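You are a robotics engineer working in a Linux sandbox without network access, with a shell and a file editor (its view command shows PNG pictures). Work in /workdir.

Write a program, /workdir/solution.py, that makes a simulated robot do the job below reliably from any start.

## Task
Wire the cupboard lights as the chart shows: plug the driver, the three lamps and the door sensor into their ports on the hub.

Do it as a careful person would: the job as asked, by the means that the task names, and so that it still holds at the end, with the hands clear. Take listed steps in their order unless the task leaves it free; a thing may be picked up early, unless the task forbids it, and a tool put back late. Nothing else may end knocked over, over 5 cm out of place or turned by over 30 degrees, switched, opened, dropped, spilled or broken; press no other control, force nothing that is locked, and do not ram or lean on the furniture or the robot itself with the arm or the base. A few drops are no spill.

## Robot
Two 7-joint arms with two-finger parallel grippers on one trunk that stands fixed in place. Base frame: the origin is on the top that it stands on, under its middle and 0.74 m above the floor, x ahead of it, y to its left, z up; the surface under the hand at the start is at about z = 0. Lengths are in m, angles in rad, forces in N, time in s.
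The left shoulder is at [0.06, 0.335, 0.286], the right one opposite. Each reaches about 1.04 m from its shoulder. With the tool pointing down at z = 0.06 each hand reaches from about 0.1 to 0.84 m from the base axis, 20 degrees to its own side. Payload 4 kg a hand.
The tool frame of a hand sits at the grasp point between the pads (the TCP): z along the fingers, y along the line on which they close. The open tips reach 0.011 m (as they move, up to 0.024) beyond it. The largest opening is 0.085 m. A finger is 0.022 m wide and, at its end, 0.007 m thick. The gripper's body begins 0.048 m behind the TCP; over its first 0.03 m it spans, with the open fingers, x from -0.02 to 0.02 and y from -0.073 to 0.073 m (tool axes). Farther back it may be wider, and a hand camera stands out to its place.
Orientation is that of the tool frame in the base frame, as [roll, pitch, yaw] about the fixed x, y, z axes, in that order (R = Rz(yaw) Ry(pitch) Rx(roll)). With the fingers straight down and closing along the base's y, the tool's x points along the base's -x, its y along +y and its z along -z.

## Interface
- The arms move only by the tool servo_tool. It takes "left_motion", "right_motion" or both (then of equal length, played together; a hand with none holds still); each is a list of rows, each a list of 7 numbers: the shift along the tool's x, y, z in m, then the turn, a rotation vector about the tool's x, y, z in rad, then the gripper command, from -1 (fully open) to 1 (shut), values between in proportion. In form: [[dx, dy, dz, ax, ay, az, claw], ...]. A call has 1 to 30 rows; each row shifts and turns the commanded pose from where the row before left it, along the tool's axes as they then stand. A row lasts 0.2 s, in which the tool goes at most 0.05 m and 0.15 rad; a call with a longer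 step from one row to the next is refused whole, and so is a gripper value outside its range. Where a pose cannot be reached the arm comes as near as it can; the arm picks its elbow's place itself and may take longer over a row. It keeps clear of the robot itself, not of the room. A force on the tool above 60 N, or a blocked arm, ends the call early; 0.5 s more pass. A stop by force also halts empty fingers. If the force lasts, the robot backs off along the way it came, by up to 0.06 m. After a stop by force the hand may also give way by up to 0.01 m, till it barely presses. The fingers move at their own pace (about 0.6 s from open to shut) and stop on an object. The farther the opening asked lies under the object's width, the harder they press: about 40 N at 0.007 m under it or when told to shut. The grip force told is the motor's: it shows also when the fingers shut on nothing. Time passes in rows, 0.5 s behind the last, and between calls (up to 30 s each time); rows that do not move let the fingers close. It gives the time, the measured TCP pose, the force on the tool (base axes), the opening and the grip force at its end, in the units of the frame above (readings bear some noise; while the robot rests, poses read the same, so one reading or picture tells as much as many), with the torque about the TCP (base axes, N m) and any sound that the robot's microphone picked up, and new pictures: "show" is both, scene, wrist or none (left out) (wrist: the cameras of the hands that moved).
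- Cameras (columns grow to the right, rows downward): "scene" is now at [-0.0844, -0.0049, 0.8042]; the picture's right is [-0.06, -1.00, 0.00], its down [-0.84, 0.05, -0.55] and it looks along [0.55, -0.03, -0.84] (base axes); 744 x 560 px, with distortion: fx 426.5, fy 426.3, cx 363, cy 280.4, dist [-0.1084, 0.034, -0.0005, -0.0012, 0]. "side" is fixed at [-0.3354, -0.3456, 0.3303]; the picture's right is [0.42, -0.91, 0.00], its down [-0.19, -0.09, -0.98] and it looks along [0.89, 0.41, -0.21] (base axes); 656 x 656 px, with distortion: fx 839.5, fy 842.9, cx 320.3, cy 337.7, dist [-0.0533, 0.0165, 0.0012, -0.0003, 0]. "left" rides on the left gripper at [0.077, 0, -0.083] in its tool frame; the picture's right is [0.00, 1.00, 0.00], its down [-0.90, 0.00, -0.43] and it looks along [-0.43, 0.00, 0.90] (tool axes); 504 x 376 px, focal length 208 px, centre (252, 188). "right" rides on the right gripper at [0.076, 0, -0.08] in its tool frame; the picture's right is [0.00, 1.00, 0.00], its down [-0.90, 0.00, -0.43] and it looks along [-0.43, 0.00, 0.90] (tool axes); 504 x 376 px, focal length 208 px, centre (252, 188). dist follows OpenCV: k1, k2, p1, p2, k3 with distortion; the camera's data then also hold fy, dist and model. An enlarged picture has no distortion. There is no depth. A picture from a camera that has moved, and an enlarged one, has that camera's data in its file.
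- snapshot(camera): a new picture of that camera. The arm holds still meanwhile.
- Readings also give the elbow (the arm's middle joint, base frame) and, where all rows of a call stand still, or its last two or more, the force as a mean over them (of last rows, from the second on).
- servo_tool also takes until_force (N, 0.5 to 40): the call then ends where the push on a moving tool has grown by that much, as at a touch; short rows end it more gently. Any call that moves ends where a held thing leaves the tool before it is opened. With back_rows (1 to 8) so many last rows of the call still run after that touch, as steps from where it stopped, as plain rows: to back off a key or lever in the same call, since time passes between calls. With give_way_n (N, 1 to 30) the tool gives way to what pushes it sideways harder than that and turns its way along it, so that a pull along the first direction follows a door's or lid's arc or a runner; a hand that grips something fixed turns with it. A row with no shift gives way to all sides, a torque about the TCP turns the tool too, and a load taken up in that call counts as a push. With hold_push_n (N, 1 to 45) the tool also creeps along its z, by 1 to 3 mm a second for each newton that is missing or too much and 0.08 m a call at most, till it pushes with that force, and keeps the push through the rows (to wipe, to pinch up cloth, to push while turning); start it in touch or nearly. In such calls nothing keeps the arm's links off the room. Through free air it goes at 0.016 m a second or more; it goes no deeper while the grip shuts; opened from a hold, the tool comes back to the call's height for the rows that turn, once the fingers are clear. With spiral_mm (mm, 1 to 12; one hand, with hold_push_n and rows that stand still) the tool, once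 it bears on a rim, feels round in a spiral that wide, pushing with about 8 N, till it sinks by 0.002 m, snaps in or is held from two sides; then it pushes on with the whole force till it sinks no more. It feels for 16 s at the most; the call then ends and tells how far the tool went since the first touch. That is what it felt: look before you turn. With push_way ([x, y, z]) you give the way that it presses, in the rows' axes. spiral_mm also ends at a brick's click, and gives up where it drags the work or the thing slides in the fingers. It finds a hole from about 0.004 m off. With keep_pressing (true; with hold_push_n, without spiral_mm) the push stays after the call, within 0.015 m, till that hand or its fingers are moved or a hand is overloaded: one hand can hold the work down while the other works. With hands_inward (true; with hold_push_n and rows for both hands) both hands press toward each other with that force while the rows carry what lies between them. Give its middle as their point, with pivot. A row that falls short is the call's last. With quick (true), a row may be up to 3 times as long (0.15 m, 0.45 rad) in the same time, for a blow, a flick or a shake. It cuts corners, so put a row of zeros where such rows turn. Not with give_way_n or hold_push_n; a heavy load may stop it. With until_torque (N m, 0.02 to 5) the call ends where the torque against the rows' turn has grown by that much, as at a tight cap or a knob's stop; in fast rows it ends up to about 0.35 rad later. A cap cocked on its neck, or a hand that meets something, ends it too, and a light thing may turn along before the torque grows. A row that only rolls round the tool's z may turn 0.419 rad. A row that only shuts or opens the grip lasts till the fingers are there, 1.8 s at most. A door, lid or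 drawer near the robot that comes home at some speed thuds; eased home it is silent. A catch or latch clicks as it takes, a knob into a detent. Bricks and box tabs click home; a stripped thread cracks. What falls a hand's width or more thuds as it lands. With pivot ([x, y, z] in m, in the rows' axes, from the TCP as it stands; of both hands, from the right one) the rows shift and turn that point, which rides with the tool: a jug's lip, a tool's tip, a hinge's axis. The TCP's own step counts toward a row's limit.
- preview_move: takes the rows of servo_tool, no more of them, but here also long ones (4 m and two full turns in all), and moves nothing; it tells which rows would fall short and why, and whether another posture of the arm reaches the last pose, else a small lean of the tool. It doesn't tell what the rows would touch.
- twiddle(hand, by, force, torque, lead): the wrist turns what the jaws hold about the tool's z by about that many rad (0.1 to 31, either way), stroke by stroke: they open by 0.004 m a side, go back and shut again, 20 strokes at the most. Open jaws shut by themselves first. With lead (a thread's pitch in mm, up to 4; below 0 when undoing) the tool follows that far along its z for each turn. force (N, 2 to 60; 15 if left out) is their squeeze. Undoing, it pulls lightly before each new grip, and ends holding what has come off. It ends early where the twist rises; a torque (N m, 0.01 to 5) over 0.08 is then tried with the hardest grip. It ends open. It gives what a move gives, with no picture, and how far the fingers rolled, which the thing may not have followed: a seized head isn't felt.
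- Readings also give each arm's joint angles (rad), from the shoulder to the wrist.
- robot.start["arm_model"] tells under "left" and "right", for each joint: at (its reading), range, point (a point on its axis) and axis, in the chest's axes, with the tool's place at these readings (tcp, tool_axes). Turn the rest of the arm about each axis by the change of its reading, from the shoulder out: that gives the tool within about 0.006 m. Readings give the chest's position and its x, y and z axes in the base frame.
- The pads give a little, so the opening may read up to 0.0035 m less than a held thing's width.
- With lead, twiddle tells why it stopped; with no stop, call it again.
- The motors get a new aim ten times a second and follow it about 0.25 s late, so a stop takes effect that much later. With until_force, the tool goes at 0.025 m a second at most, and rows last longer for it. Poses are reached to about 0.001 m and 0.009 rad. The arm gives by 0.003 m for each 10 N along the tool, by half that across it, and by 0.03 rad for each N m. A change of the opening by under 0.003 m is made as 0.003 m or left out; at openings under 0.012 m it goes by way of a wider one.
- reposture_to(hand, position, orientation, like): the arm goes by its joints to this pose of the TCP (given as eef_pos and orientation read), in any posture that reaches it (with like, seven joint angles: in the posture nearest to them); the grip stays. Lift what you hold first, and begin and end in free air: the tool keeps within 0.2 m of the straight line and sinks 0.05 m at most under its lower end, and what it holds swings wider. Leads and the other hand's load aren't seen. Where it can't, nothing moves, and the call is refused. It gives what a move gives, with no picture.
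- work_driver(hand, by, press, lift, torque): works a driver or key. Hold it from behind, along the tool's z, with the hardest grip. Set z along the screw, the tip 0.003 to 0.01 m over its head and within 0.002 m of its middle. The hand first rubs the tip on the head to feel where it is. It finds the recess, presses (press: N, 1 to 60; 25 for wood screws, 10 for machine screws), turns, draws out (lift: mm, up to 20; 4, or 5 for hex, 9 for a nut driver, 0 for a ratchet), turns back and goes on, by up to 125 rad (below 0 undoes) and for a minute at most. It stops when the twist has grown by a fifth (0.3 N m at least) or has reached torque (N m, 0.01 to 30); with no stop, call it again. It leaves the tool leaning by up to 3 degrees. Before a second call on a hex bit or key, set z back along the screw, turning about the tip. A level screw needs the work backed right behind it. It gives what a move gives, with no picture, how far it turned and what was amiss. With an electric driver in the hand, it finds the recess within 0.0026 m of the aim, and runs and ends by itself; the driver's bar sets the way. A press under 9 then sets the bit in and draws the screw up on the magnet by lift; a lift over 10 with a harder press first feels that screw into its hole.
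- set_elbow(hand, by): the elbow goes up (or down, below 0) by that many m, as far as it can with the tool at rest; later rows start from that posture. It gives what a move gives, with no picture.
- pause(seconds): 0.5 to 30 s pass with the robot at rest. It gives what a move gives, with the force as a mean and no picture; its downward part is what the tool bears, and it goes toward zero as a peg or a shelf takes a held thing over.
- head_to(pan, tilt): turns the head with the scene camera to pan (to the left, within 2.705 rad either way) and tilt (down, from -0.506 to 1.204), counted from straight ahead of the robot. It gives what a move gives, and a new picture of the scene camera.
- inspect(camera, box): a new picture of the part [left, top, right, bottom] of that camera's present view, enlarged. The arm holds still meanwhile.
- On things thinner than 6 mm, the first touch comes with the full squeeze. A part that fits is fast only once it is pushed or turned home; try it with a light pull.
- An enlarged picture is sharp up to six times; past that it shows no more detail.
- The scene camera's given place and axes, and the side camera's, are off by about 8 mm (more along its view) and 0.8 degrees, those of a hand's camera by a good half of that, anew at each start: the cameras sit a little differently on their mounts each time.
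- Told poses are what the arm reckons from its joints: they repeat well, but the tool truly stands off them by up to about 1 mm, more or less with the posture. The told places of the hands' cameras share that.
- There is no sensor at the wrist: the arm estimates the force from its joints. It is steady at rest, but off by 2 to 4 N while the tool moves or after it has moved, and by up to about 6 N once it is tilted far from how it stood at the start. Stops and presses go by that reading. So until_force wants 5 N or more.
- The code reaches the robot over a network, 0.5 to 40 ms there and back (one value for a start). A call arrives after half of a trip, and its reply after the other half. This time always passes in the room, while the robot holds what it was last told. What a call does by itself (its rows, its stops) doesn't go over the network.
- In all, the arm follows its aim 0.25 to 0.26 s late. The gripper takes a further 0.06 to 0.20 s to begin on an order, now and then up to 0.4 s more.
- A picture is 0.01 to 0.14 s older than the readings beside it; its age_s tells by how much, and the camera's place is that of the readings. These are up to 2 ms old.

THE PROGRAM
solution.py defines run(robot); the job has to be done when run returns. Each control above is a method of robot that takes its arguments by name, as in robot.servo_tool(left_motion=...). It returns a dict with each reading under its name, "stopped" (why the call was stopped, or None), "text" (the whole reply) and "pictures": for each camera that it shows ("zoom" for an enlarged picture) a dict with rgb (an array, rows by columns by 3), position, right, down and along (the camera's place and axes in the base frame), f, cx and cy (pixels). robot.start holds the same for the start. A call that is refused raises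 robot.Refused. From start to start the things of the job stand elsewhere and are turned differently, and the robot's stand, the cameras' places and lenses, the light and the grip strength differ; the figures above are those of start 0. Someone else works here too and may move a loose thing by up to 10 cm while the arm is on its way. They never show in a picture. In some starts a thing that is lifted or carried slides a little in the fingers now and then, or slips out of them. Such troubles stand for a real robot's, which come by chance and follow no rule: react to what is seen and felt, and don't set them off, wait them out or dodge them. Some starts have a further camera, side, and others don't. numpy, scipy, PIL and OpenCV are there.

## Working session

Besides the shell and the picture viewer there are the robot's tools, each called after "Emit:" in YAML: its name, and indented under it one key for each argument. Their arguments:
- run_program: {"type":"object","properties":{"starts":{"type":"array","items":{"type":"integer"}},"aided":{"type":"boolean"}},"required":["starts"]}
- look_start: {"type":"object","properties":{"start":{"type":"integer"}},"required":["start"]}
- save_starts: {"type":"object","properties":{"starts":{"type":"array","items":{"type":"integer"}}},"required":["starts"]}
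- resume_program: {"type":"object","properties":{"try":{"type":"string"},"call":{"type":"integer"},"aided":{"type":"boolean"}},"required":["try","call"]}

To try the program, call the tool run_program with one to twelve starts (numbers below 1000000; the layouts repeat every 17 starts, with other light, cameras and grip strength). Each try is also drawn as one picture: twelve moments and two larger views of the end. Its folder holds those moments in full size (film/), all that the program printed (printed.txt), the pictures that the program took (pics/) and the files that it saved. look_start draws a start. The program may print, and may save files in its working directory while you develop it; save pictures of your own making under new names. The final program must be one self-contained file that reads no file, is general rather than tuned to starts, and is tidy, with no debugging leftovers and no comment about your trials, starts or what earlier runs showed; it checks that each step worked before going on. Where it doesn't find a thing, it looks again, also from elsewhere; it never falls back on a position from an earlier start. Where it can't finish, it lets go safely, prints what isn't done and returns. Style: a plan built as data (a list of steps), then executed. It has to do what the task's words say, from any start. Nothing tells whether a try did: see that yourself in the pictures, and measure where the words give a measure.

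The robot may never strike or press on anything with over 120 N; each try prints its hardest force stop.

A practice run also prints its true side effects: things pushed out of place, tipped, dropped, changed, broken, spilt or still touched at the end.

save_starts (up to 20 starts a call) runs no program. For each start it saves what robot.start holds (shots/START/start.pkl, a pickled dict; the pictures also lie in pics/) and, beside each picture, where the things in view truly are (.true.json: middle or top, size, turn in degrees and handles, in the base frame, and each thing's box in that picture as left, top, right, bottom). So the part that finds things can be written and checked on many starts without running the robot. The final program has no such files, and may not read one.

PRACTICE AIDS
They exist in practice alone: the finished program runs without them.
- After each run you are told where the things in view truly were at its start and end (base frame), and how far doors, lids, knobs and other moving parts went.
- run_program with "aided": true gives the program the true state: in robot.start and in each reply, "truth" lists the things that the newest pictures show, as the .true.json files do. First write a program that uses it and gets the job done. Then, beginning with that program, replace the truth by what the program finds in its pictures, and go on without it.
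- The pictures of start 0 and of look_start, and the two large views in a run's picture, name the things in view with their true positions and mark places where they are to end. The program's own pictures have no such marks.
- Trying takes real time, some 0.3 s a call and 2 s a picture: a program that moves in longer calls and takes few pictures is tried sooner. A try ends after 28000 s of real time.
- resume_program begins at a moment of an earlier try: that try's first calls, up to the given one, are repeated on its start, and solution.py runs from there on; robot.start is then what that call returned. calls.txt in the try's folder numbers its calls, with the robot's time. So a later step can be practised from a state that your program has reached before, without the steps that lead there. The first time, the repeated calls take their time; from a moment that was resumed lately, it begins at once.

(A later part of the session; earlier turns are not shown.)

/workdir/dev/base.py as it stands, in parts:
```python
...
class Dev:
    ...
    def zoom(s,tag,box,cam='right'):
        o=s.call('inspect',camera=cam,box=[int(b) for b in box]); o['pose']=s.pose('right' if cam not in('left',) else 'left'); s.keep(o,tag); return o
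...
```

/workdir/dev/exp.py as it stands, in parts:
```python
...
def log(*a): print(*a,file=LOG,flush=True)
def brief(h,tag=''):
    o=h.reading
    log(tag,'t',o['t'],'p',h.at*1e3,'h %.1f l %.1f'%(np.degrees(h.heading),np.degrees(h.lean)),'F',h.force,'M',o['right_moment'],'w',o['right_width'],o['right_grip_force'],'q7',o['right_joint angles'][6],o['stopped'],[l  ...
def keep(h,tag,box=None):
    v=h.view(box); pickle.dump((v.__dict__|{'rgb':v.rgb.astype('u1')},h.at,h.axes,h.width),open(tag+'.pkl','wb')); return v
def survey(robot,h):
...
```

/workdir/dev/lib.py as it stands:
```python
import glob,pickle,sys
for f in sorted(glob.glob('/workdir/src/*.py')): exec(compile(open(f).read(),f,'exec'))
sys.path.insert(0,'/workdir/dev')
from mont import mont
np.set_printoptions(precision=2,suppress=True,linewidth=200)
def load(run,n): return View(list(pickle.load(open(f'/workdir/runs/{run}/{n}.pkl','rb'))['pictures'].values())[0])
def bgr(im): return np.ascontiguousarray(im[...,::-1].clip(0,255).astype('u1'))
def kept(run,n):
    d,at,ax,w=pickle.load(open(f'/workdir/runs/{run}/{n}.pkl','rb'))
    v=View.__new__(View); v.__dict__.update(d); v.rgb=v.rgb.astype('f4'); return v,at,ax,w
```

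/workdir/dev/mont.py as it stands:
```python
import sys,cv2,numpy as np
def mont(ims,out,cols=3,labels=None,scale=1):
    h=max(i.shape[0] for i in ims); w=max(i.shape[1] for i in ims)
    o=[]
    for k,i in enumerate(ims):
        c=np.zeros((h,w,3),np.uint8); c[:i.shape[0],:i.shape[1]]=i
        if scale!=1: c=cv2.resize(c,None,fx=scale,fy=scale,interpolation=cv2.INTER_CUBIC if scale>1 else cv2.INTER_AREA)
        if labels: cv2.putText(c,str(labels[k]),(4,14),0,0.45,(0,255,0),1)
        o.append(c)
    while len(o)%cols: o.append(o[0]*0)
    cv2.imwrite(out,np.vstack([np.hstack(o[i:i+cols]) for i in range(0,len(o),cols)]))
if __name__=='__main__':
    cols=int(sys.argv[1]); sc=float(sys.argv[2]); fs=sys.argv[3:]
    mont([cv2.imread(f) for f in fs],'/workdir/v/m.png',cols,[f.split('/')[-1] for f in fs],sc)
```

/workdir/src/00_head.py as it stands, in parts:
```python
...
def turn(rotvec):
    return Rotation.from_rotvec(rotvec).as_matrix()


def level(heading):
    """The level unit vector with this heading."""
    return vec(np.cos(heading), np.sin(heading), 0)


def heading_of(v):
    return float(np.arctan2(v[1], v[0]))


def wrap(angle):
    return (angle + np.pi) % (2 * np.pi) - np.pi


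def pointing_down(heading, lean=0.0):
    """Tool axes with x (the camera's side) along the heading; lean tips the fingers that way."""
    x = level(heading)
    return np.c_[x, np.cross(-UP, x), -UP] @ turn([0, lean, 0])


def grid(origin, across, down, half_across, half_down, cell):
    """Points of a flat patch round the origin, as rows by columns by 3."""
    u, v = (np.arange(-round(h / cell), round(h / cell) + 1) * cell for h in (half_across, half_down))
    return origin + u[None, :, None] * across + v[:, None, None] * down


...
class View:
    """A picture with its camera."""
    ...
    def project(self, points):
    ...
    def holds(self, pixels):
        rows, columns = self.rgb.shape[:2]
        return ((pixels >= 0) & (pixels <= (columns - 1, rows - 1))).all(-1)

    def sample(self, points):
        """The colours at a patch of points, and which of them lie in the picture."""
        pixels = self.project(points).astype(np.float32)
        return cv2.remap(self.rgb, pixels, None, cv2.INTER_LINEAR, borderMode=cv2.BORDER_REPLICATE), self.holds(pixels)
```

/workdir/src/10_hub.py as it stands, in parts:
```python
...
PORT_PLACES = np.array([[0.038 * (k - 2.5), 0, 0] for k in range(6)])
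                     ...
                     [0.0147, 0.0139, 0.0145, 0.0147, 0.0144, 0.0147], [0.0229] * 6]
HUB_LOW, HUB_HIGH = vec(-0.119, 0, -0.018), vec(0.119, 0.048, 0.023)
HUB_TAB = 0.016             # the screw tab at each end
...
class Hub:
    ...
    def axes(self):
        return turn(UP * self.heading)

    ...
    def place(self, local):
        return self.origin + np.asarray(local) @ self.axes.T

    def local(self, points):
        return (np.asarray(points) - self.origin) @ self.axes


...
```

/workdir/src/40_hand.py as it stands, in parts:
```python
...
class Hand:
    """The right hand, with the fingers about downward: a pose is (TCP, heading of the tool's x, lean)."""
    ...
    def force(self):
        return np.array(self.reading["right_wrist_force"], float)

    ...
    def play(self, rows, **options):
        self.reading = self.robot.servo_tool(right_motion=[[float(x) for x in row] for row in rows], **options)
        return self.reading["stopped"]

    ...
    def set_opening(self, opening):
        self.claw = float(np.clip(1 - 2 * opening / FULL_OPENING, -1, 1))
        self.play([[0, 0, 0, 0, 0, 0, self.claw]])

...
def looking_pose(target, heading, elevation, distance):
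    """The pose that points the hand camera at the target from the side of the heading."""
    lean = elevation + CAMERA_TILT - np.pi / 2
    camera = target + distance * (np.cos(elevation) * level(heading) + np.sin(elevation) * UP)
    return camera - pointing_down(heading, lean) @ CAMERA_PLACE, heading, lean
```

View /workdir/runs/004_start2/film.png

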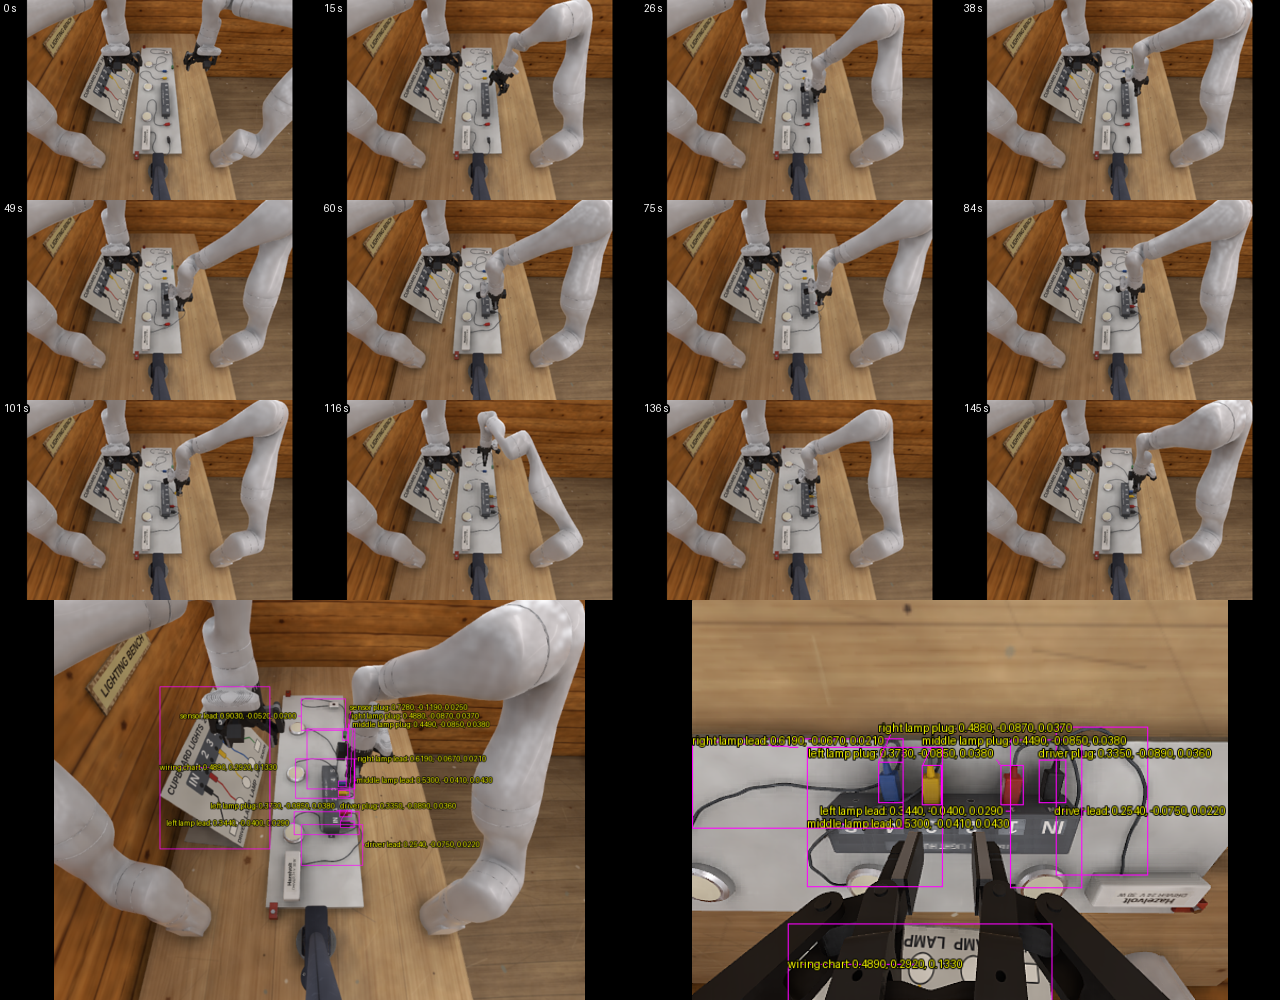

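```bash
cd /workdir; sed -i 's/HUB_LOW, HUB_HIGH = vec(-0.119, 0, -0.018), vec(0.119, 0.048, 0.023)/HUB_LOW, HUB_HIGH = vec(-0.119, 0, -0.020), vec(0.119, 0.048, 0.022)/' src/10_hub.py
python3 - <<'EOF'
s=open('/workdir/dev/exp.py').read()
s=s.replace("""o['stopped'],[l for l in o['text'].split('\\n') if not l.startswith(('t:','left_','right_','chest','head'))])""","""[l[:75] for l in o['text'].split('\\n') if not l.startswith(('t:','left_','right_','chest','head ','right joints'))])""").replace("'q7',o['right_joint angles'][6],","").replace("'M',o['right_moment'],","")
open('/workdir/dev/exp.py','w').write(s)
EOF
cat > solution.py <<'EOF'
import sys
sys.path.insert(0,'/workdir/dev')
from exp import *
def run(robot):
    h=Hand(robot); T={t['name']:t for t in robot.start['truth']}
    hub=survey(robot,h); R=np.radians
    pickle.dump((hub.origin,hub.heading,h.mount),open('cal.pkl','wb'))
    hub=Hub(vec(.4305,-.0755,.0375),0.)
    h.set_opening(.028)
    for n,k,nose in [('driver plug',0,.009),('left lamp plug',1,.010),('middle lamp plug',3,.010),('right lamp plug',4,.010),('sensor plug',5,.014)]:
        h.go(h.at*(1,1,0)+UP*.12)
        T={t['name']:t for t in robot.snapshot(camera='scene')['truth']}|{t['name']:t for t in robot.snapshot(camera='side')['truth']}
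        t=T[n]; hd=wrap(R(t['yaw']+90)); c=vec(*t['centre']); d=level(hd)
        if k==5: hd%=2*np.pi
        front=c+d*(t['size'][2]/2-nose)
        g=front-d*.018; g[2]=.018+.0255
        h.go(g+UP*.075,hd,0)
        v=keep(h,n[0]+'_over'); u=v.project(c); keep(h,n[0]+'_overz',[u[0]-56,u[1]-42,u[0]+56,u[1]+42])
        h.go(g+UP*.02); h.go(g,step=.005,until_force=6)
        h.set_opening(0); keep(h,n[0]+'_grip',[196,180,308,264])
        off=(front-h.at)@h.axes
        R1=pointing_down(hub.heading+R(90))
        home=hub.place(PORT_PLACES[k])-R1@off; inn=hub.axes[:,1]
        up=.035 if k<2 else .02
        h.go(g+UP*up,step=.015)
        pre=home-inn*.025
        w=h.at.copy(); w[1]=pre[1]
        if k>0: h.go(w,R(90),0,step=.015)
        w[0]=pre[0]
        h.go(w,R(90),0,step=.015,until_force=10); brief(h,'over')
        h.go(pre,step=.01); brief(h,'front')
        keep(h,n[0]+'_front'); keep(h,n[0]+'_held',[196,180,308,264]); robot.inspect(camera='side',box=[200,250,420,470])
        h.go(home-inn*(nose+.003),hub.heading+R(90),0,step=.01); log(n,'err',hub.local(h.at+h.axes@off)*1e3-PORT_PLACES[k]*1e3)
        for i in range(14):
            h.play([[0.0015,0,0,0,0,0,1]]); o=h.reading
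            log('  ',hub.local(h.at+h.axes@off)*1e3-PORT_PLACES[k]*1e3,h.force,'%.1f'%np.degrees(h.lean),'snap' if 'snap' in o['text'] else '')
            if 'snap' in o['text'] or h.force[1]<-38: break
        keep(h,n[0]+'_in',[168,150,336,276])
        h.play([[0.0002*h.force[1],0,0,0,0,0,1]]); brief(h,'relax')
        h.set_opening(.028)
        log([t for t in robot.snapshot(camera='side')['truth'] if t['name']==n])
    h.go(h.at*(1,1,0)+UP*.15)
    h.go(*looking_pose(hub.origin,R(-90),R(45),.2)); keep(h,'end',[82,61,422,315])
EOF
```

```text
(no output)
```

Emit:
run_program:
  starts: [4]
  aided: true

```text
start 4: the program ran to its end; ended at 212 s after 192 calls; force stops 0; side effects: none; picture: runs/005_start4/film.png
truly, at the start (base frame, m): driver lead middle [0.139, -0.016, 0.02]; driver plug middle [0.19, -0.072, 0.025], turned -86.0 degrees; left lamp lead middle [0.358, 0.026, 0.02]; left lamp plug middle [0.256, -0.062, 0.025], turned 178.0 degrees; middle lamp lead middle [0.645, 0.059, 0.02]; middle lamp plug middle [0.614, -0.071, 0.025], turned 180.0 degrees; right lamp lead middle [0.789, -0.024, 0.02]; right lamp plug middle [0.688, -0.076, 0.025], turned 178.0 degrees; sensor lead middle [0.91, -0.038, 0.02]; sensor plug middle [0.748, -0.083, 0.025], turned 77.0 degrees; wiring chart middle [0.453, 0.268, 0.133], turned 4.0 degrees
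truly, at the end (base frame, m): driver lead middle [0.254, -0.074, 0.022]; driver plug middle [0.335, -0.084, 0.037], turned 0.0 degrees; left lamp lead middle [0.341, -0.045, 0.027]; left lamp plug middle [0.373, -0.084, 0.037], turned 0.0 degrees; middle lamp lead middle [0.534, -0.048, 0.023]; middle lamp plug middle [0.449, -0.084, 0.037], turned 0.0 degrees; right lamp lead middle [0.62, -0.066, 0.022]; right lamp plug middle [0.487, -0.084, 0.037], turned -1.0 degrees; sensor lead middle [0.757, -0.114, 0.023]; sensor plug middle [0.526, -0.087, 0.037], turned 2.0 degrees; wiring chart middle [0.453, 0.268, 0.133], turned 4.0 degrees
```

```bash
cd /workdir; cut -c1-200 runs/005_start4/log.txt | grep -v -E '^(front|over)' | sed -E 's/ +/ /g'; cd dev; python3 -c "
from lib import *
N=[a+b for a,b in [('l','_over'),('m','_front'),('r','_front'),('s','_front'),('s','_held')]]+['end']
mont([bgr(kept('005_start4',n)[0].rgb) for n in N],'../v/m.png',3,N,1)"
```

```text
[6, 6, 6, 6, 6, 5, 6] [430.46 -75.63 37.01] -0.04715573148062508 [-2.96 3.76 -3.54 5.24 7.2 4.08] 0.1435144760831095
driver plug err [ -0.06 -11.09 0.53]
 [-0.16 -9.69 0.73] [-0.2 -2. 1.3] 0.0 
 [ 0.04 -8.49 0.43] [ 0.2 -1.6 1.4] 0.0 
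 [-0.15 -7.77 -0.74] [-0.9 -3.2 -0.7] -0.2 
 [-0.35 -6.77 -0.74] [-1. -4.4 -0.4] -0.2 
 [-0.57 -5.89 -0.66] [-0.5 -5.1 0. ] -0.3 
 [-0.68 -5.62 -0.8 ] [-0.6 -6.2 0.2] -0.4 
 [-0.48 -5.18 -0.65] [-0.6 -8.9 1.1] -0.6 
 [-0.55 -4.08 -0.85] [ -0.6 -10. 1.2] -0.6 
 [-0.65 -3.82 -0.79] [ -0.7 -11.2 1.5] -0.7 
 [-0.71 -3.56 -0.62] [ -1. -13.2 2.5] -0.8 
 [-0.7 -3.09 -0.66] [ -0.6 -15.2 2.2] -0.9 
 [-0.65 1.18 -0.69] [ -0.6 -13.8 2. ] -0.7 snap
relax t 50.3 p [334.3 -92. 55.4] h 90.1 l -0.4 F [-0.6 -8.6 0.5] w 0.016 32.9 []
[{'name': 'driver plug', 'centre': [0.335, -0.084, 0.037], 'size': [0.016, 0.014, 0.037], 'yaw': 0.0, 'tilt': 90, 'foot_top_z': [0.03, 0.044]}]
left lamp plug err [ 0.01 -13.18 0.2 ]
 [ -0.09 -11.48 0. ] [-0.3 -1.6 1. ] -0.0 
 [ 0.11 -10.08 0.1 ] [-0.2 -0.6 0.8] -0.0 
 [-0.55 -9.32 -1.04] [-2.3 -3.1 -0.3] -0.1 
 [-0.55 -8.96 -0.97] [-2.6 -5. -0.4] -0.2 
 [-0.65 -7.88 -1.19] [-2.2 -6.6 1.3] -0.3 
 [-0.82 -7.42 -0.93] [-0.7 -8.3 1.2] -0.4 
 [-0.82 -6.15 -1.16] [-0.8 -9. 0.3] -0.5 
 [-0.8 -5.75 -1.06] [ -0.7 -10.5 1.2] -0.5 
 [-0.98 -5.57 -0.78] [ -0.7 -12. 2.2] -0.6 
 [-0.96 -5.21 -0.82] [ -0.4 -13.7 2.1] -0.7 
 [-0.86 -4.55 -1.05] [ -0.7 -16.2 2.6] -0.8 
 [-0.86 -4.19 -1.09] [ -0.7 -17.9 2.9] -0.9 
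 [-0.68 -0.31 -1.12] [ -1.5 -13.3 3.8] -0.7 snap
relax t 87.2 p [372.5 -93.9 55.2] h 89.8 l -0.5 F [-1.2 -9.3 2.7] w 0.016 32.6 []
[{'name': 'left lamp plug', 'centre': [0.373, -0.084, 0.037], 'size': [0.016, 0.014, 0.038], 'yaw': 0.0, 'tilt': 90, 'foot_top_z': [0.03, 0.044]}]
middle lamp plug err [ 0.02 -12.7 0.3 ]
 [ -0.08 -11.8 0.3 ] [-0.2 -3.3 2.7] 0.1 
 [ 0.32 -10.4 0.2 ] [-0.6 -3.7 2.8] 0.1 
 [-1. -9.54 -0.34] [-3. -3.7 4. ] 0.0 
 [-0.96 -9.04 -0.34] [-2.6 -4.1 2.5] -0.0 
 [-0.96 -8.48 -0.37] [-3.1 -5.8 5.4] -0.1 
 [-0.8 -7.79 -0.49] [-3.6 -7.1 6.4] -0.2 
 [-0.75 -7.56 -0.44] [-3.5 -9.6 6.3] -0.7 
 [-0.95 -6.48 -0.46] [-2.9 -9.6 5.3] -0.7 
 [-0.92 -6. -0.38] [ -3.5 -11.7 5.7] -0.8 
 [-0.85 -5.72 -0.4 ] [ -3.8 -13.4 6.3] -0.9 
 [-0.82 -5.36 -0.33] [ -4.3 -15. 6.8] -1.0 
 [-1.02 -4.96 -0.23] [ -4.4 -16.4 7.4] -1.0 
 [-0.95 -0.72 -0.3 ] [ -3.7 -11.1 5.3] -0.9 snap
relax t 125.5 p [448.6 -93.5 56.1] h 90.1 l -0.6 F [-2.7 -8.8 4.7] w 0.016 32.7 []
[{'name': 'middle lamp plug', 'centre': [0.449, -0.084, 0.037], 'size': [0.016, 0.014, 0.038], 'yaw': 0.0, 'tilt': 90, 'foot_top_z': [0.03, 0.044]}]
right lamp plug err [ -0.33 -12.87 -0.08]
 [ -0.13 -11.47 -0.08] [-0.3 -2. 1.8] 0.1 
 [-0.13 -9.97 -0.08] [-0.7 -2.2 1.4] 0.1 
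 [-1.17 -8.85 -1.25] [-1.7 -4.4 0.3] -0.4 
 [-1.07 -8.48 -1.18] [-2.2 -5.4 1. ] -0.5 
 [-0.97 -7.72 -1.02] [-2.6 -5.7 1.7] -0.6 
 [-1.07 -7.04 -1.24] [-3.2 -6.6 1.8] -0.7 
 [-1.09 -6.68 -1.17] [-3.9 -8.6 2.1] -0.8 
 [-1.09 -6.62 -1.21] [ -4.2 -10.3 2.6] -0.9 
 [-0.99 -5.32 -1.21] [ -3.6 -10. 2.6] -0.9 
 [-1.03 -5.02 -1.21] [ -3.7 -11.5 2.9] -0.9 
 [-1.22 -4.58 -1.06] [ -3.1 -14.5 3. ] -1.1 
 [-1.19 -4.22 -1.1 ] [ -3.3 -16.2 2.6] -1.2 
 [-1.02 -0.04 -1.03] [ -3.2 -12. 3.8] -1.0 snap
relax t 165.5 p [486.4 -93.7 56. ] h 89.5 l -0.8 F [-2.8 -7.6 0.9] w 0.016 32.8 []
[{'name': 'right lamp plug', 'centre': [0.487, -0.084, 0.037], 'size': [0.016, 0.014, 0.038], 'yaw': -1.0, 'tilt': 90, 'foot_top_z': [0.03, 0.044]}]
sensor plug err [ -0.12 -17.1 0.42]
 [ 0.28 -15.55 0.55] [ 0.7 -0.3 2.1] 0.2 
 [ 0.48 -14.45 0.45] [ 0.7 -0.7 1.8] 0.2 
 [ -0.32 -12.5 0.22] [ 0.1 -2.1 1.3] 0.1 
 [ -0.41 -12. -0.18] [ 0. -2.9 -0.4] 0.1 
 [ -0.34 -12.01 0.06] [-0.8 -4.7 0.5] -0.1 
 [-0.75 -9.64 -0.95] [-1. -3.4 -0.6] -0.2 
 [-0.7 -9.14 -0.85] [-2.3 -4.8 -1.2] -0.2 
 [-0.84 -8.59 -0.98] [-1.7 -6.1 -1.5] -0.3 
 [-0.84 -5.84 -1.25] [-1.6 -5.1 -0.9] -0.2 
 [-0.86 -5.49 -1.18] [-3.4 -7.1 0. ] -0.3 
 [-0.76 -5.05 -1.31] [-2.3 -8.2 -0.5] -0.4 
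 [-0.76 -4.7 -1.24] [-2.7 -9.4 -0.5] -0.5 
 [-0.69 -4.45 -1.16] [ -2.6 -10.5 0.1] -0.6 
 [-0.59 -4.18 -1.08] [ -3.1 -12.3 1. ] -0.7 
relax t 203.7 p [524.7 -93.5 63.7] h 89.6 l -0.6 F [ -2.3 -10. 0.2] w 0.016 33.4 []
[{'name': 'sensor plug', 'centre': [0.526, -0.087, 0.037], 'size': [0.016, 0.014, 0.042], 'yaw': 2.0, 'tilt': 91, 'foot_top_z': [0.029, 0.044]}]
```

View /workdir/v/m.png

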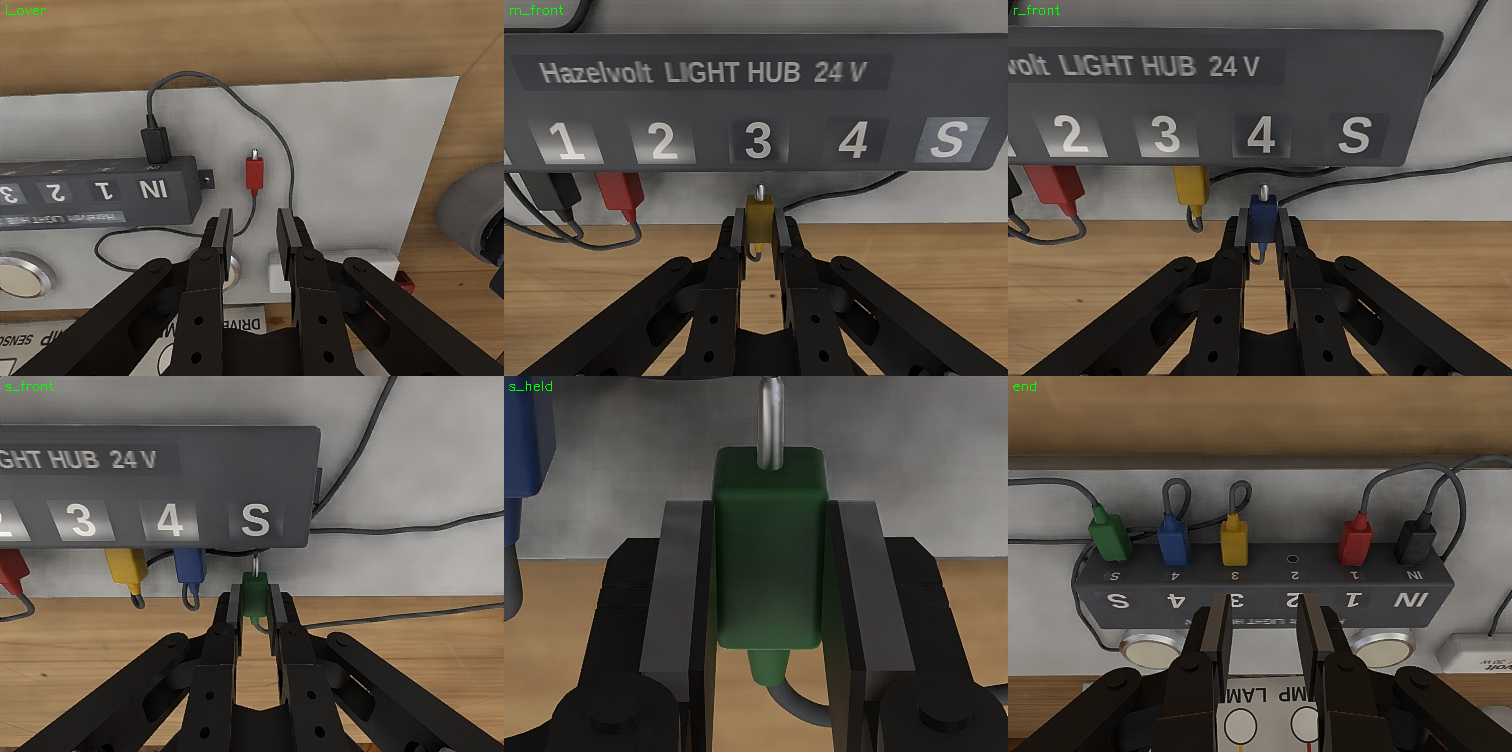

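```bash
cd /workdir; sed -i 's/HUB_LOW, HUB_HIGH = vec(-0.119, 0, -0.020), vec(0.119, 0.048, 0.022)/HUB_LOW, HUB_HIGH = vec(-0.119, 0, -0.019), vec(0.119, 0.048, 0.023)/' src/10_hub.py; cd dev; cat > t_col.py <<'EOF'
from lib import *
import json
for s in range(17):
    d=pickle.load(open(f'../shots/{s}/start.pkl','rb'))
    v=View(d['pictures']['right']); T={t['name']:t for t in json.load(open(f'../shots/{s}/pics/000_right.true.json'))['things']}
    im,ok=v.sample(grid(vec(.5,-.105,.018),vec(1,0,0),vec(0,1,0),.15,.008,.002)); white=np.median(im[ok],0)
    im,ok=v.sample(grid(vec(.45,-.2,.0),vec(1,0,0),vec(0,1,0),.05,.03,.002)); wood=np.median(im[ok],0)
    def hs(c):
        c=c/white; h=cv2.cvtColor(np.float32(c)[None,None],cv2.COLOR_RGB2HSV)[0,0]; return '%3.0f %.2f %.2f'%tuple(h)
    out=[]
    for n in ['left lamp plug','middle lamp plug','right lamp plug','sensor plug']:
        if n in T:
            l,t,r,b=T[n]['box']; p=v.rgb[t:b+1,l:r+1].reshape(-1,3); sat=np.ptp(p/white,axis=1); out.append(hs(np.median(p[sat>=np.percentile(sat,75)],0)))
        else: out.append(' '*13)
    print(s,white,'wood',hs(wood),'|',' | '.join(out))
EOF
python3 t_col.py; python3 -c "
from lib import *
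N=[a+b for a,b in [('d','_overz'),('l','_overz'),('m','_overz'),('s','_overz'),('d','_held'),('m','_held')]]
import glob
I=[bgr(kept('005_start4',n)[0].rgb) for n in N]
Z=[cv2.imread(f) for f in sorted(glob.glob('../runs/005_start4/pics/*zoom.png'))]
Z=[cv2.resize(z,(376,376)) for z in Z if z.shape[0]==z.shape[1]]
mont(I+Z[:2],'../v/m.png',4,N+['',''],.9)"
```

```text
Traceback (most recent call last):
  File "/workdir/dev/t_col.py", line 13, in <module>
    l,t,r,b=T[n]['box']; p=v.rgb[t:b+1,l:r+1].reshape(-1,3); sat=np.ptp(p/white,axis=1); out.append(hs(np.median(p[sat>=np.percentile(sat,75)],0)))
            ~~~~^^^^^^^
KeyError: 'box'
```

View /workdir/v/m.png

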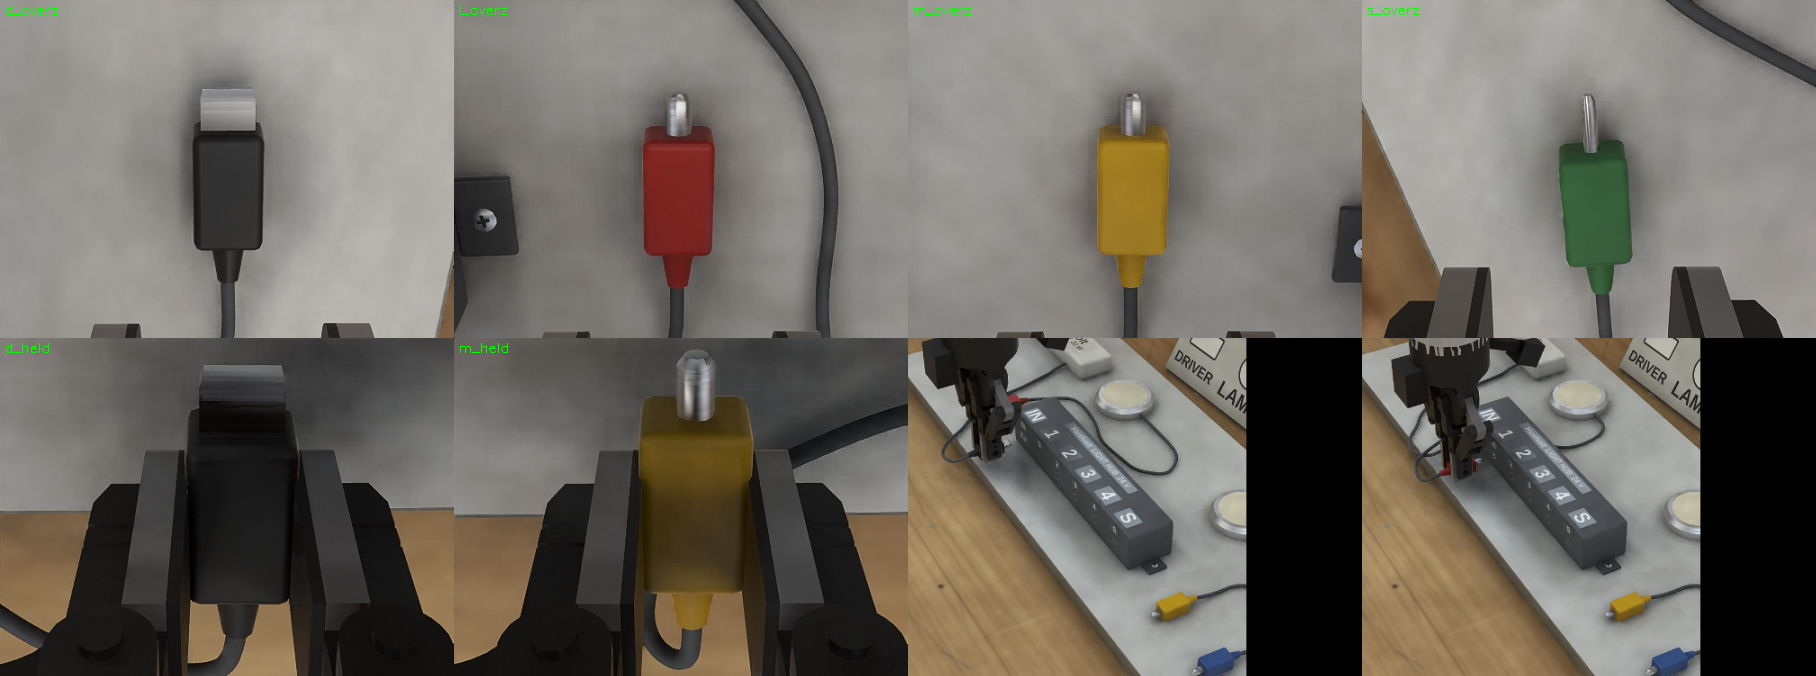

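```bash
cd /workdir/dev; sed -i "s/if n in T:/if n in T and 'box' in T[n]:/" t_col.py; python3 t_col.py 2>&1 | cut -c1-150
```

```text
0 [128.42 127.   129.35] wood  33 0.43 1.06 |               |  42 0.69 1.13 | 220 0.59 0.76 | 125 0.41 0.64
1 [139.91 141.43 137.82] wood  33 0.44 0.95 |               |  43 0.77 1.26 | 222 0.60 0.74 |              
2 [139.29 140.48 147.65] wood  33 0.43 1.07 |   1 0.70 0.88 |  43 0.72 1.26 | 221 0.55 0.83 | 124 0.36 0.65
3 [157.45 157.47 155.56] wood  33 0.44 0.96 |   2 0.70 0.83 |  44 0.73 1.16 | 222 0.55 0.70 | 126 0.36 0.66
4 [145.28 143.97 140.69] wood  34 0.43 1.05 |   1 0.66 0.87 |  44 0.77 1.09 | 220 0.62 0.72 | 128 0.34 0.71
5 [159.11 155.62 150.75] wood  33 0.44 0.97 |               |  44 0.74 1.17 | 220 0.50 0.64 |              
6 [143.12 141.71 141.38] wood  33 0.43 1.09 |   2 0.67 0.78 |  44 0.71 1.28 | 222 0.58 0.84 | 125 0.34 0.68
7 [138.75 130.32 125.54] wood  33 0.44 0.99 |               |  44 0.84 1.21 | 222 0.59 0.81 | 125 0.45 0.61
8 [171.54 167.12 164.47] wood  34 0.43 1.00 |   2 0.69 0.86 |  43 0.67 1.10 | 221 0.62 0.69 | 128 0.39 0.65
9 [165.43 178.24 183.57] wood  33 0.42 1.09 |   2 0.67 0.98 |  42 0.72 1.10 | 220 0.57 0.75 | 129 0.43 0.71
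10 [194.17 191.31 188.97] wood  33 0.42 1.07 |   2 0.69 0.87 |  44 0.76 1.23 | 223 0.52 0.90 | 127 0.34 0.70
11 [218.19 218.3  220.55] wood  34 0.41 0.99 |               |  44 0.72 1.15 |               | 124 0.39 0.57
12 [143.39 147.87 151.12] wood  33 0.43 1.03 |   1 0.68 0.86 |  41 0.72 0.94 | 222 0.51 0.75 | 129 0.37 0.62
13 [166.11 154.86 146.9 ] wood  34 0.44 0.97 |   2 0.68 0.88 |  43 0.67 1.09 | 222 0.49 0.74 | 120 0.39 0.58
14 [137.88 142.69 150.06] wood  33 0.43 1.06 |   2 0.72 0.94 |  44 0.75 1.26 | 222 0.52 0.67 | 129 0.34 0.76
15 [176.92 171.86 168.46] wood  32 0.43 0.98 |               |  43 0.73 1.18 |               | 126 0.35 0.66
16 [150.66 159.44 160.77] wood  33 0.43 1.03 |   2 0.69 0.87 |  43 0.69 1.19 | 220 0.59 0.73 | 127 0.33 0.62
```

```bash
cd /workdir; cat > src/20_plug.py <<'EOF'
# ---------------------------------------------------------------- the plugs

# Hue (degrees), its tolerance and the least saturation, with the board taken as white.
HUES = {"red": (2, 16, 0.45), "yellow": (44, 6.5, 0.52), "green": (126, 35, 0.22), "blue": (221, 25, 0.33)}
COLOURS = ("black", *HUES)
BODY = vec(0.028, 0.016, 0.014)
# Length, width, height and whether it is round, for the nose that each port takes.
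NOSES = {"IN": (0.009, 0.012, 0.0045, False), "S": (0.014, 0.0035, 0.0035, True)}
BARREL = (0.010, 0.0055, 0.0055, True)


def likeness(rgb, colour):
    """How much each white-balanced pixel is of this colour, 0 to 1."""
    hsv = cv2.cvtColor(np.ascontiguousarray(rgb, np.float32), cv2.COLOR_RGB2HSV)
    if colour == "black":
        return np.clip((0.55 - hsv[..., 2]) / 0.2, 0, 1) * np.clip((0.35 - hsv[..., 1]) / 0.15, 0, 1)
    hue, tolerance, least = HUES[colour]
    off = (hsv[..., 0] - hue + 180) % 360 - 180
    return np.exp(-(off / tolerance) ** 4) * np.clip((hsv[..., 1] - least) / 0.15 + 0.5, 0, 1)


def ring(x, width, height, is_round=True):
    angles = np.linspace(0, 2 * np.pi, 16, endpoint=False) if is_round else np.pi * (np.arange(4) + 0.5) / 2
    scale = 0.5 if is_round else np.sqrt(0.5)
    return np.c_[np.full(len(angles), x), scale * width * np.cos(angles), scale * height * np.sin(angles)]


def plug_parts(nose):
    """Corner points of body, boot and nose. Origin amid the body's front, x along the nose, z up."""
    radius = 0.0015
    ways = np.array([w for w in np.ndindex(3, 3, 3) if w != (1, 1, 1)]) - 1.0
    ball = radius * ways / np.linalg.norm(ways, axis=1)[:, None]
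    corners = (np.array(list(np.ndindex(2, 2, 2))) - 0.5) * (BODY - 2 * radius) - (BODY[0] / 2, 0, 0)
    length, width, height, is_round = nose
    tip = 0.6 * width if is_round else width
    return [(corners[:, None] + ball).reshape(-1, 3),
            np.r_[ring(-BODY[0], 0.0072, 0.0072), ring(-BODY[0] - 0.010, 0.0048, 0.0048)],
            np.r_[ring(0, width, height, is_round), ring(length - 0.0015, width, height, is_round),
                  ring(length, tip, 0.6 * height, is_round)]]


@dataclass
class Lead:
    """One line of the chart: the plug of this colour goes into this port."""
    colour: str
    port: str
    last_seen: np.ndarray = None

    def __post_init__(self):
        self.index = PORTS.index(self.port)
        nose = NOSES.get(self.port, BARREL)
        self.nose_length, self.is_round = nose[0], nose[3]
        self.parts = plug_parts(nose)

    def __str__(self):
        return f"the {self.colour} plug (port {self.port})"


@dataclass
class Plug:
    """The pose of a plug, and the share of its outline that the pictures bear out."""
    at: np.ndarray
    axes: np.ndarray
    match: float = 0.0

    @property
    def heading(self):
        return heading_of(self.axes[:, 0])

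    @property
    def middle(self):
        return self.place(vec(-BODY[0] / 2, 0, 0))

    def place(self, local):
        return self.at + np.asarray(local) @ self.axes.T

    def moved(self, twist):
        """Shifted along, and turned about, its own axes through the middle of its body."""
        axes = self.axes @ turn(twist[3:])
        return Plug(self.middle + self.axes @ twist[:3] + axes[:, 0] * BODY[0] / 2, axes)


def outline(view, lead, plug):
    """Points on the plug's outline as this view has it: their places, their outward normals, and which are metal."""
    pixels = [view.project(plug.place(part)).astype(np.float32) for part in lead.parts]
    orders = [cv2.convexHull(p, returnPoints=False)[:, 0] for p in pixels]
    spacing = 0.0007 * view.f[0] / np.linalg.norm(plug.at - view.at)
    places, normals, metal = [], [], []
    for k, (part, points, order) in enumerate(zip(lead.parts, pixels, orders)):
        after = np.roll(order, -1)
        edges = points[after] - points[order]
        lengths = np.linalg.norm(edges, axis=1) + 1e-6
        ends = np.cumsum(lengths)
        along = np.arange(spacing / 2, ends[-1], spacing)
        i = np.searchsorted(ends, along)
        share = (1 - (ends[i] - along) / lengths[i])[:, None]
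        spots = points[order[i]] + share * edges[i]
        others = [pixels[j][orders[j]] for j in range(3) if j != k]
        free = np.array([all(cv2.pointPolygonTest(hull, (float(u), float(v)), True) < -spacing / 2 for hull in others)
                         for u, v in spots], bool)
        places.append((part[order[i]] + share * (part[after[i]] - part[order[i]]))[free])
        normals.append((edges[i][:, ::-1] * (1, -1) / lengths[i][:, None])[free])
        metal.append(np.full(free.sum(), k == 2))
    return np.concatenate(places), np.concatenate(normals), np.concatenate(metal)


def find_edges(view, lead, plug, reach, hidden):
    """For each outline point, the best edge of the right kind within reach of it."""
    places, normals, metal = outline(view, lead, plug)
    pixels = view.project(plug.place(places))
    shown = view.holds(pixels) & ~hidden(plug.place(places))
    places, normals, metal, pixels = places[shown], normals[shown], metal[shown], pixels[shown]
    if not len(places):
        return places, normals, pixels, np.zeros(0), np.zeros(0), metal
    scale = view.f[0] / np.linalg.norm(plug.at - view.at)
    gap = int(max(4, 0.0008 * scale))
    offsets = np.arange(-int(2 * reach * scale) - 2 * gap, int(2 * reach * scale) + 2 * gap + 1) / 2
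    lines = (pixels[:, None] + offsets[:, None] * normals[:, None]).astype(np.float32)
    colours = cv2.remap(cv2.GaussianBlur(view.rgb, (0, 0), 0.9), lines, None, cv2.INTER_LINEAR,
                        borderMode=cv2.BORDER_REPLICATE)
    inside, outside = np.roll(colours, gap, 1), np.roll(colours, -gap, 1)
    step = np.linalg.norm(np.gradient(colours, axis=1), axis=2) / ((inside + outside).mean(2) + 0.15)
    if lead.colour == "black":
        gate = np.clip(3 * (1 - (inside.mean(2) + 0.02) / (outside.mean(2) + 0.02)), 0, 1)
        gate *= np.clip((0.35 - np.ptp(inside, axis=2) / (inside.max(2) + 0.1)) / 0.1, 0, 1)
    else:
        gate = np.clip(2 * (likeness(inside, lead.colour) - likeness(outside, lead.colour)), 0, 1)
    gate[metal] = 1
    score = step * gate * np.exp(-(offsets / (reach * scale)) ** 2)
    score[:, :gap] = score[:, -gap:] = 0
    best = score.argmax(1)
    weight = np.clip((step * gate)[np.arange(len(best)), best] / 0.04, 0, 1)
    return places, normals, pixels + offsets[best, None] * normals, weight, offsets[best] / scale, metal


def fit_plug(views, lead, guess, play, hidden=lambda points: np.zeros(len(points), bool)):
    """Lay the plug's outline onto the pictures; play is how far the guess may be off in its six ways."""
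    twist = np.zeros(6)
    for reach in (0.005, 0.003, 0.0015, 0.001, 0.0007):
        found = [(view, *find_edges(view, lead, guess.moved(twist), reach, hidden)) for view in views]

        def errors(x):
            plug = guess.moved(x * play)
            return np.concatenate([x] + [
                weight * (1 - 0.5 * metal) * ((view.project(plug.place(places)) - edges) * normals).sum(1)
                / view.f[0] * np.linalg.norm(guess.at - view.at) / (0.25 * reach)
                for view, places, normals, edges, weight, _, metal in found])

        twist = least_squares(errors, twist / play, loss="cauchy", diff_step=1e-4, max_nfev=12).x * play
    plug = guess.moved(twist)
    shares = []
    for view in views:
        _, _, _, weight, offset, metal = find_edges(view, lead, plug, 0.001, hidden)
        shares.append(((weight > 0.5) & (abs(offset) < 0.0004))[~metal].mean() if (~metal).sum() > 20 else 0.0)
    plug.match = min(shares)
    return plug


EOF
cat >> dev/lib.py <<'EOF'
def draw(v,lead,plug,hidden=lambda p:np.zeros(len(p),bool),gain=170):
    im=bgr(v.rgb*gain if v.rgb.max()<8 else v.rgb)
    pl,n,e,w,o,m=find_edges(v,lead,plug,.001,hidden)
    for p,q,ww,oo in zip(v.project(plug.place(pl)),e,w,o):
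        cv2.circle(im,tuple((p*16).astype(int).tolist()),16,(0,255,0) if ww>.5 and abs(oo)<.0004 else (255,0,255),-1,cv2.LINE_AA,4)
    return im
EOF
cat > dev/t_plug.py <<'EOF'
from lib import *
import time
LD={'d':Lead('black','IN'),'l':Lead('red','1'),'m':Lead('yellow','3'),'r':Lead('blue','4'),'s':Lead('green','S')}
TR={'005_start4':dict(d=(.19,-.072,-86),l=(.256,-.062,178),m=(.614,-.071,180),r=(.688,-.076,178),s=(.748,-.083,77)),'004_start2':dict(d=(.166,-.06,-82),l=(.258,-.063,-171),m=(.621,-.061,-175),r=(.691,-.063,175))}
I=[]
for run,T in TR.items():
  for n,(x,y,a) in T.items():
    lead=LD[n]; v=kept(run,n+'_overz')[0]; wb=np.percentile(v.rgb.reshape(-1,3),60,axis=0); v.rgb/=wb.astype('f4')
    ax=turn(UP*np.radians(a+90)); tr=Plug(vec(x,y,.025)+ax[:,0]*(.014-lead.nose_length/2),ax)
    t=time.time();p=fit_plug([v],lead,tr.moved(vec(.002,.002,.002,0,0,.15)),vec(.01,.01,.005,.02,.02,.3))
    print(run,n,'%.2f'%p.match,(p.at-tr.at)@ax*1e3,np.degrees(Rotation.from_matrix(ax.T@p.axes).as_rotvec()),'%.1fs'%(time.time()-t))
    if run[2]=='5': I.append(draw(v,lead,p)[50:,130:380])
    _,at0,ax0,_=kept(run,n+'_grip')
    for tag in ('_grip','_held'):
        v,at,axs,w=kept(run,n+tag); v.rgb/=wb.astype('f4')
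        loc=(p.at-at0)@ax0; loc[1]=0
        g=Plug(at+axs@loc,axs@np.diag([1.,-1,-1]))
        hid=lambda P:(lambda q:(abs(q[:,1])>.0068)&(q[:,0]<.012))((P-at)@axs)
        q=fit_plug([v],lead,g.moved(vec(.001,0,.001,0,.05,0)),vec(.005,.001,.005,.005,.15,.01),hid)
        print('      ',tag,'%.2f'%q.match,loc*1e3,((q.at-at)@axs-loc)*1e3,np.degrees(Rotation.from_matrix(g.axes.T@q.axes).as_rotvec()))
    if run[2]=='5': I.append(draw(v,lead,q,hid)[:,130:380])
mont(I[0::2]+I[1::2],'../v/m.png',5,None,1.3)
EOF
cd dev; python3 t_plug.py
```

```text
005_start4 d 1.00 [-0.84 -0.16 -3.95] [-0.32  2.29  0.13] 0.1s
       _grip 0.98 [17.05  0.   22.31] [-0.9  -0.35 -1.1 ] [-0.    2.15 -0.55]
       _held 0.96 [17.05  0.   22.31] [-1.74  1.27 -0.78] [-0.01  2.82 -0.74]
005_start4 l 0.97 [-0.78  0.84 -3.78] [-0.03  3.2  -0.51] 0.1s
       _grip 1.00 [17.53  0.   22.38] [-1.32 -1.24 -0.68] [0.28 2.14 0.28]
       _held 0.91 [17.53  0.   22.38] [-0.66  1.02 -1.42] [ 0.07  1.5  -0.49]
005_start4 m 1.00 [-0.44  0.9  -3.45] [-0.4   3.11 -0.56] 0.1s
       _grip 0.96 [17.12  0.   22.19] [-0.63 -1.24 -0.86] [-1.01  2.13 -0.61]
       _held 0.90 [17.12  0.   22.19] [-0.36  1.43 -0.34] [-0.2   2.85 -0.47]
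005_start4 r 1.00 [-0.82  0.9  -3.15] [-0.13  3.01 -0.2 ] 0.0s
       _grip 1.00 [17.57  0.   22.37] [-1.6  -0.82  0.31] [-0.04  2.89 -1.05]
       _held 1.00 [17.57  0.   22.37] [-0.69  0.86 -0.82] [-0.    1.82 -0.7 ]
005_start4 s 0.99 [-3.45 -0.19 -3.82] [-0.15  3.2  -0.68] 0.1s
       _grip 1.00 [10.78  0.   31.08] [-0.76  0.66 -0.04] [-0.05  2.79 -0.5 ]
       _held 0.94 [10.78  0.   31.08] [ 0.86  1.35 -0.61] [-0.01  2.49 -0.2 ]
004_start2 d 0.99 [-2.35  0.67 -5.22] [ 0.62  2.6  -0.89] 0.1s
       _grip 0.98 [15.73  0.   23.87] [-0.54 -0.73 -1.54] [0.3  2.27 0.23]
       _held 0.95 [15.73  0.   23.87] [ 1.73 -0.43 -2.38] [ 0.26 -0.05  0.01]
004_start2 l 0.99 [-1.93 -1.03 -4.26] [ 0.05  3.72 -0.16] 0.1s
       _grip 1.00 [16.61  0.   23.18] [-0.49  1.34  0.15] [-0.04  4.28  0.11]
       _held 0.73 [16.61  0.   23.18] [ 0.98 -0.42  2.26] [-0.17  8.83 -0.27]
004_start2 m 1.00 [-2.63 -1.35 -4.54] [ 0.01  3.06 -0.9 ] 0.1s
       _grip 0.99 [15.52  0.   22.73] [-0.15  1.55 -0.55] [ 0.06  3.15 -0.19]
       _held 0.78 [15.52  0.   22.73] [ 2.16 -0.43 -1.99] [ 0.06 -1.11 -0.3 ]
004_start2 r 0.97 [-2.99 -1.09 -4.64] [-0.08  3.56 -0.68] 0.0s
       _grip 1.00 [15.04  0.   22.9 ] [-0.43  1.36  0.46] [ 0.07  3.9  -0.18]
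       _held 0.98 [15.04  0.   22.9 ] [ 2.72 -0.12 -1.94] [-0.    0.11 -0.44]
```

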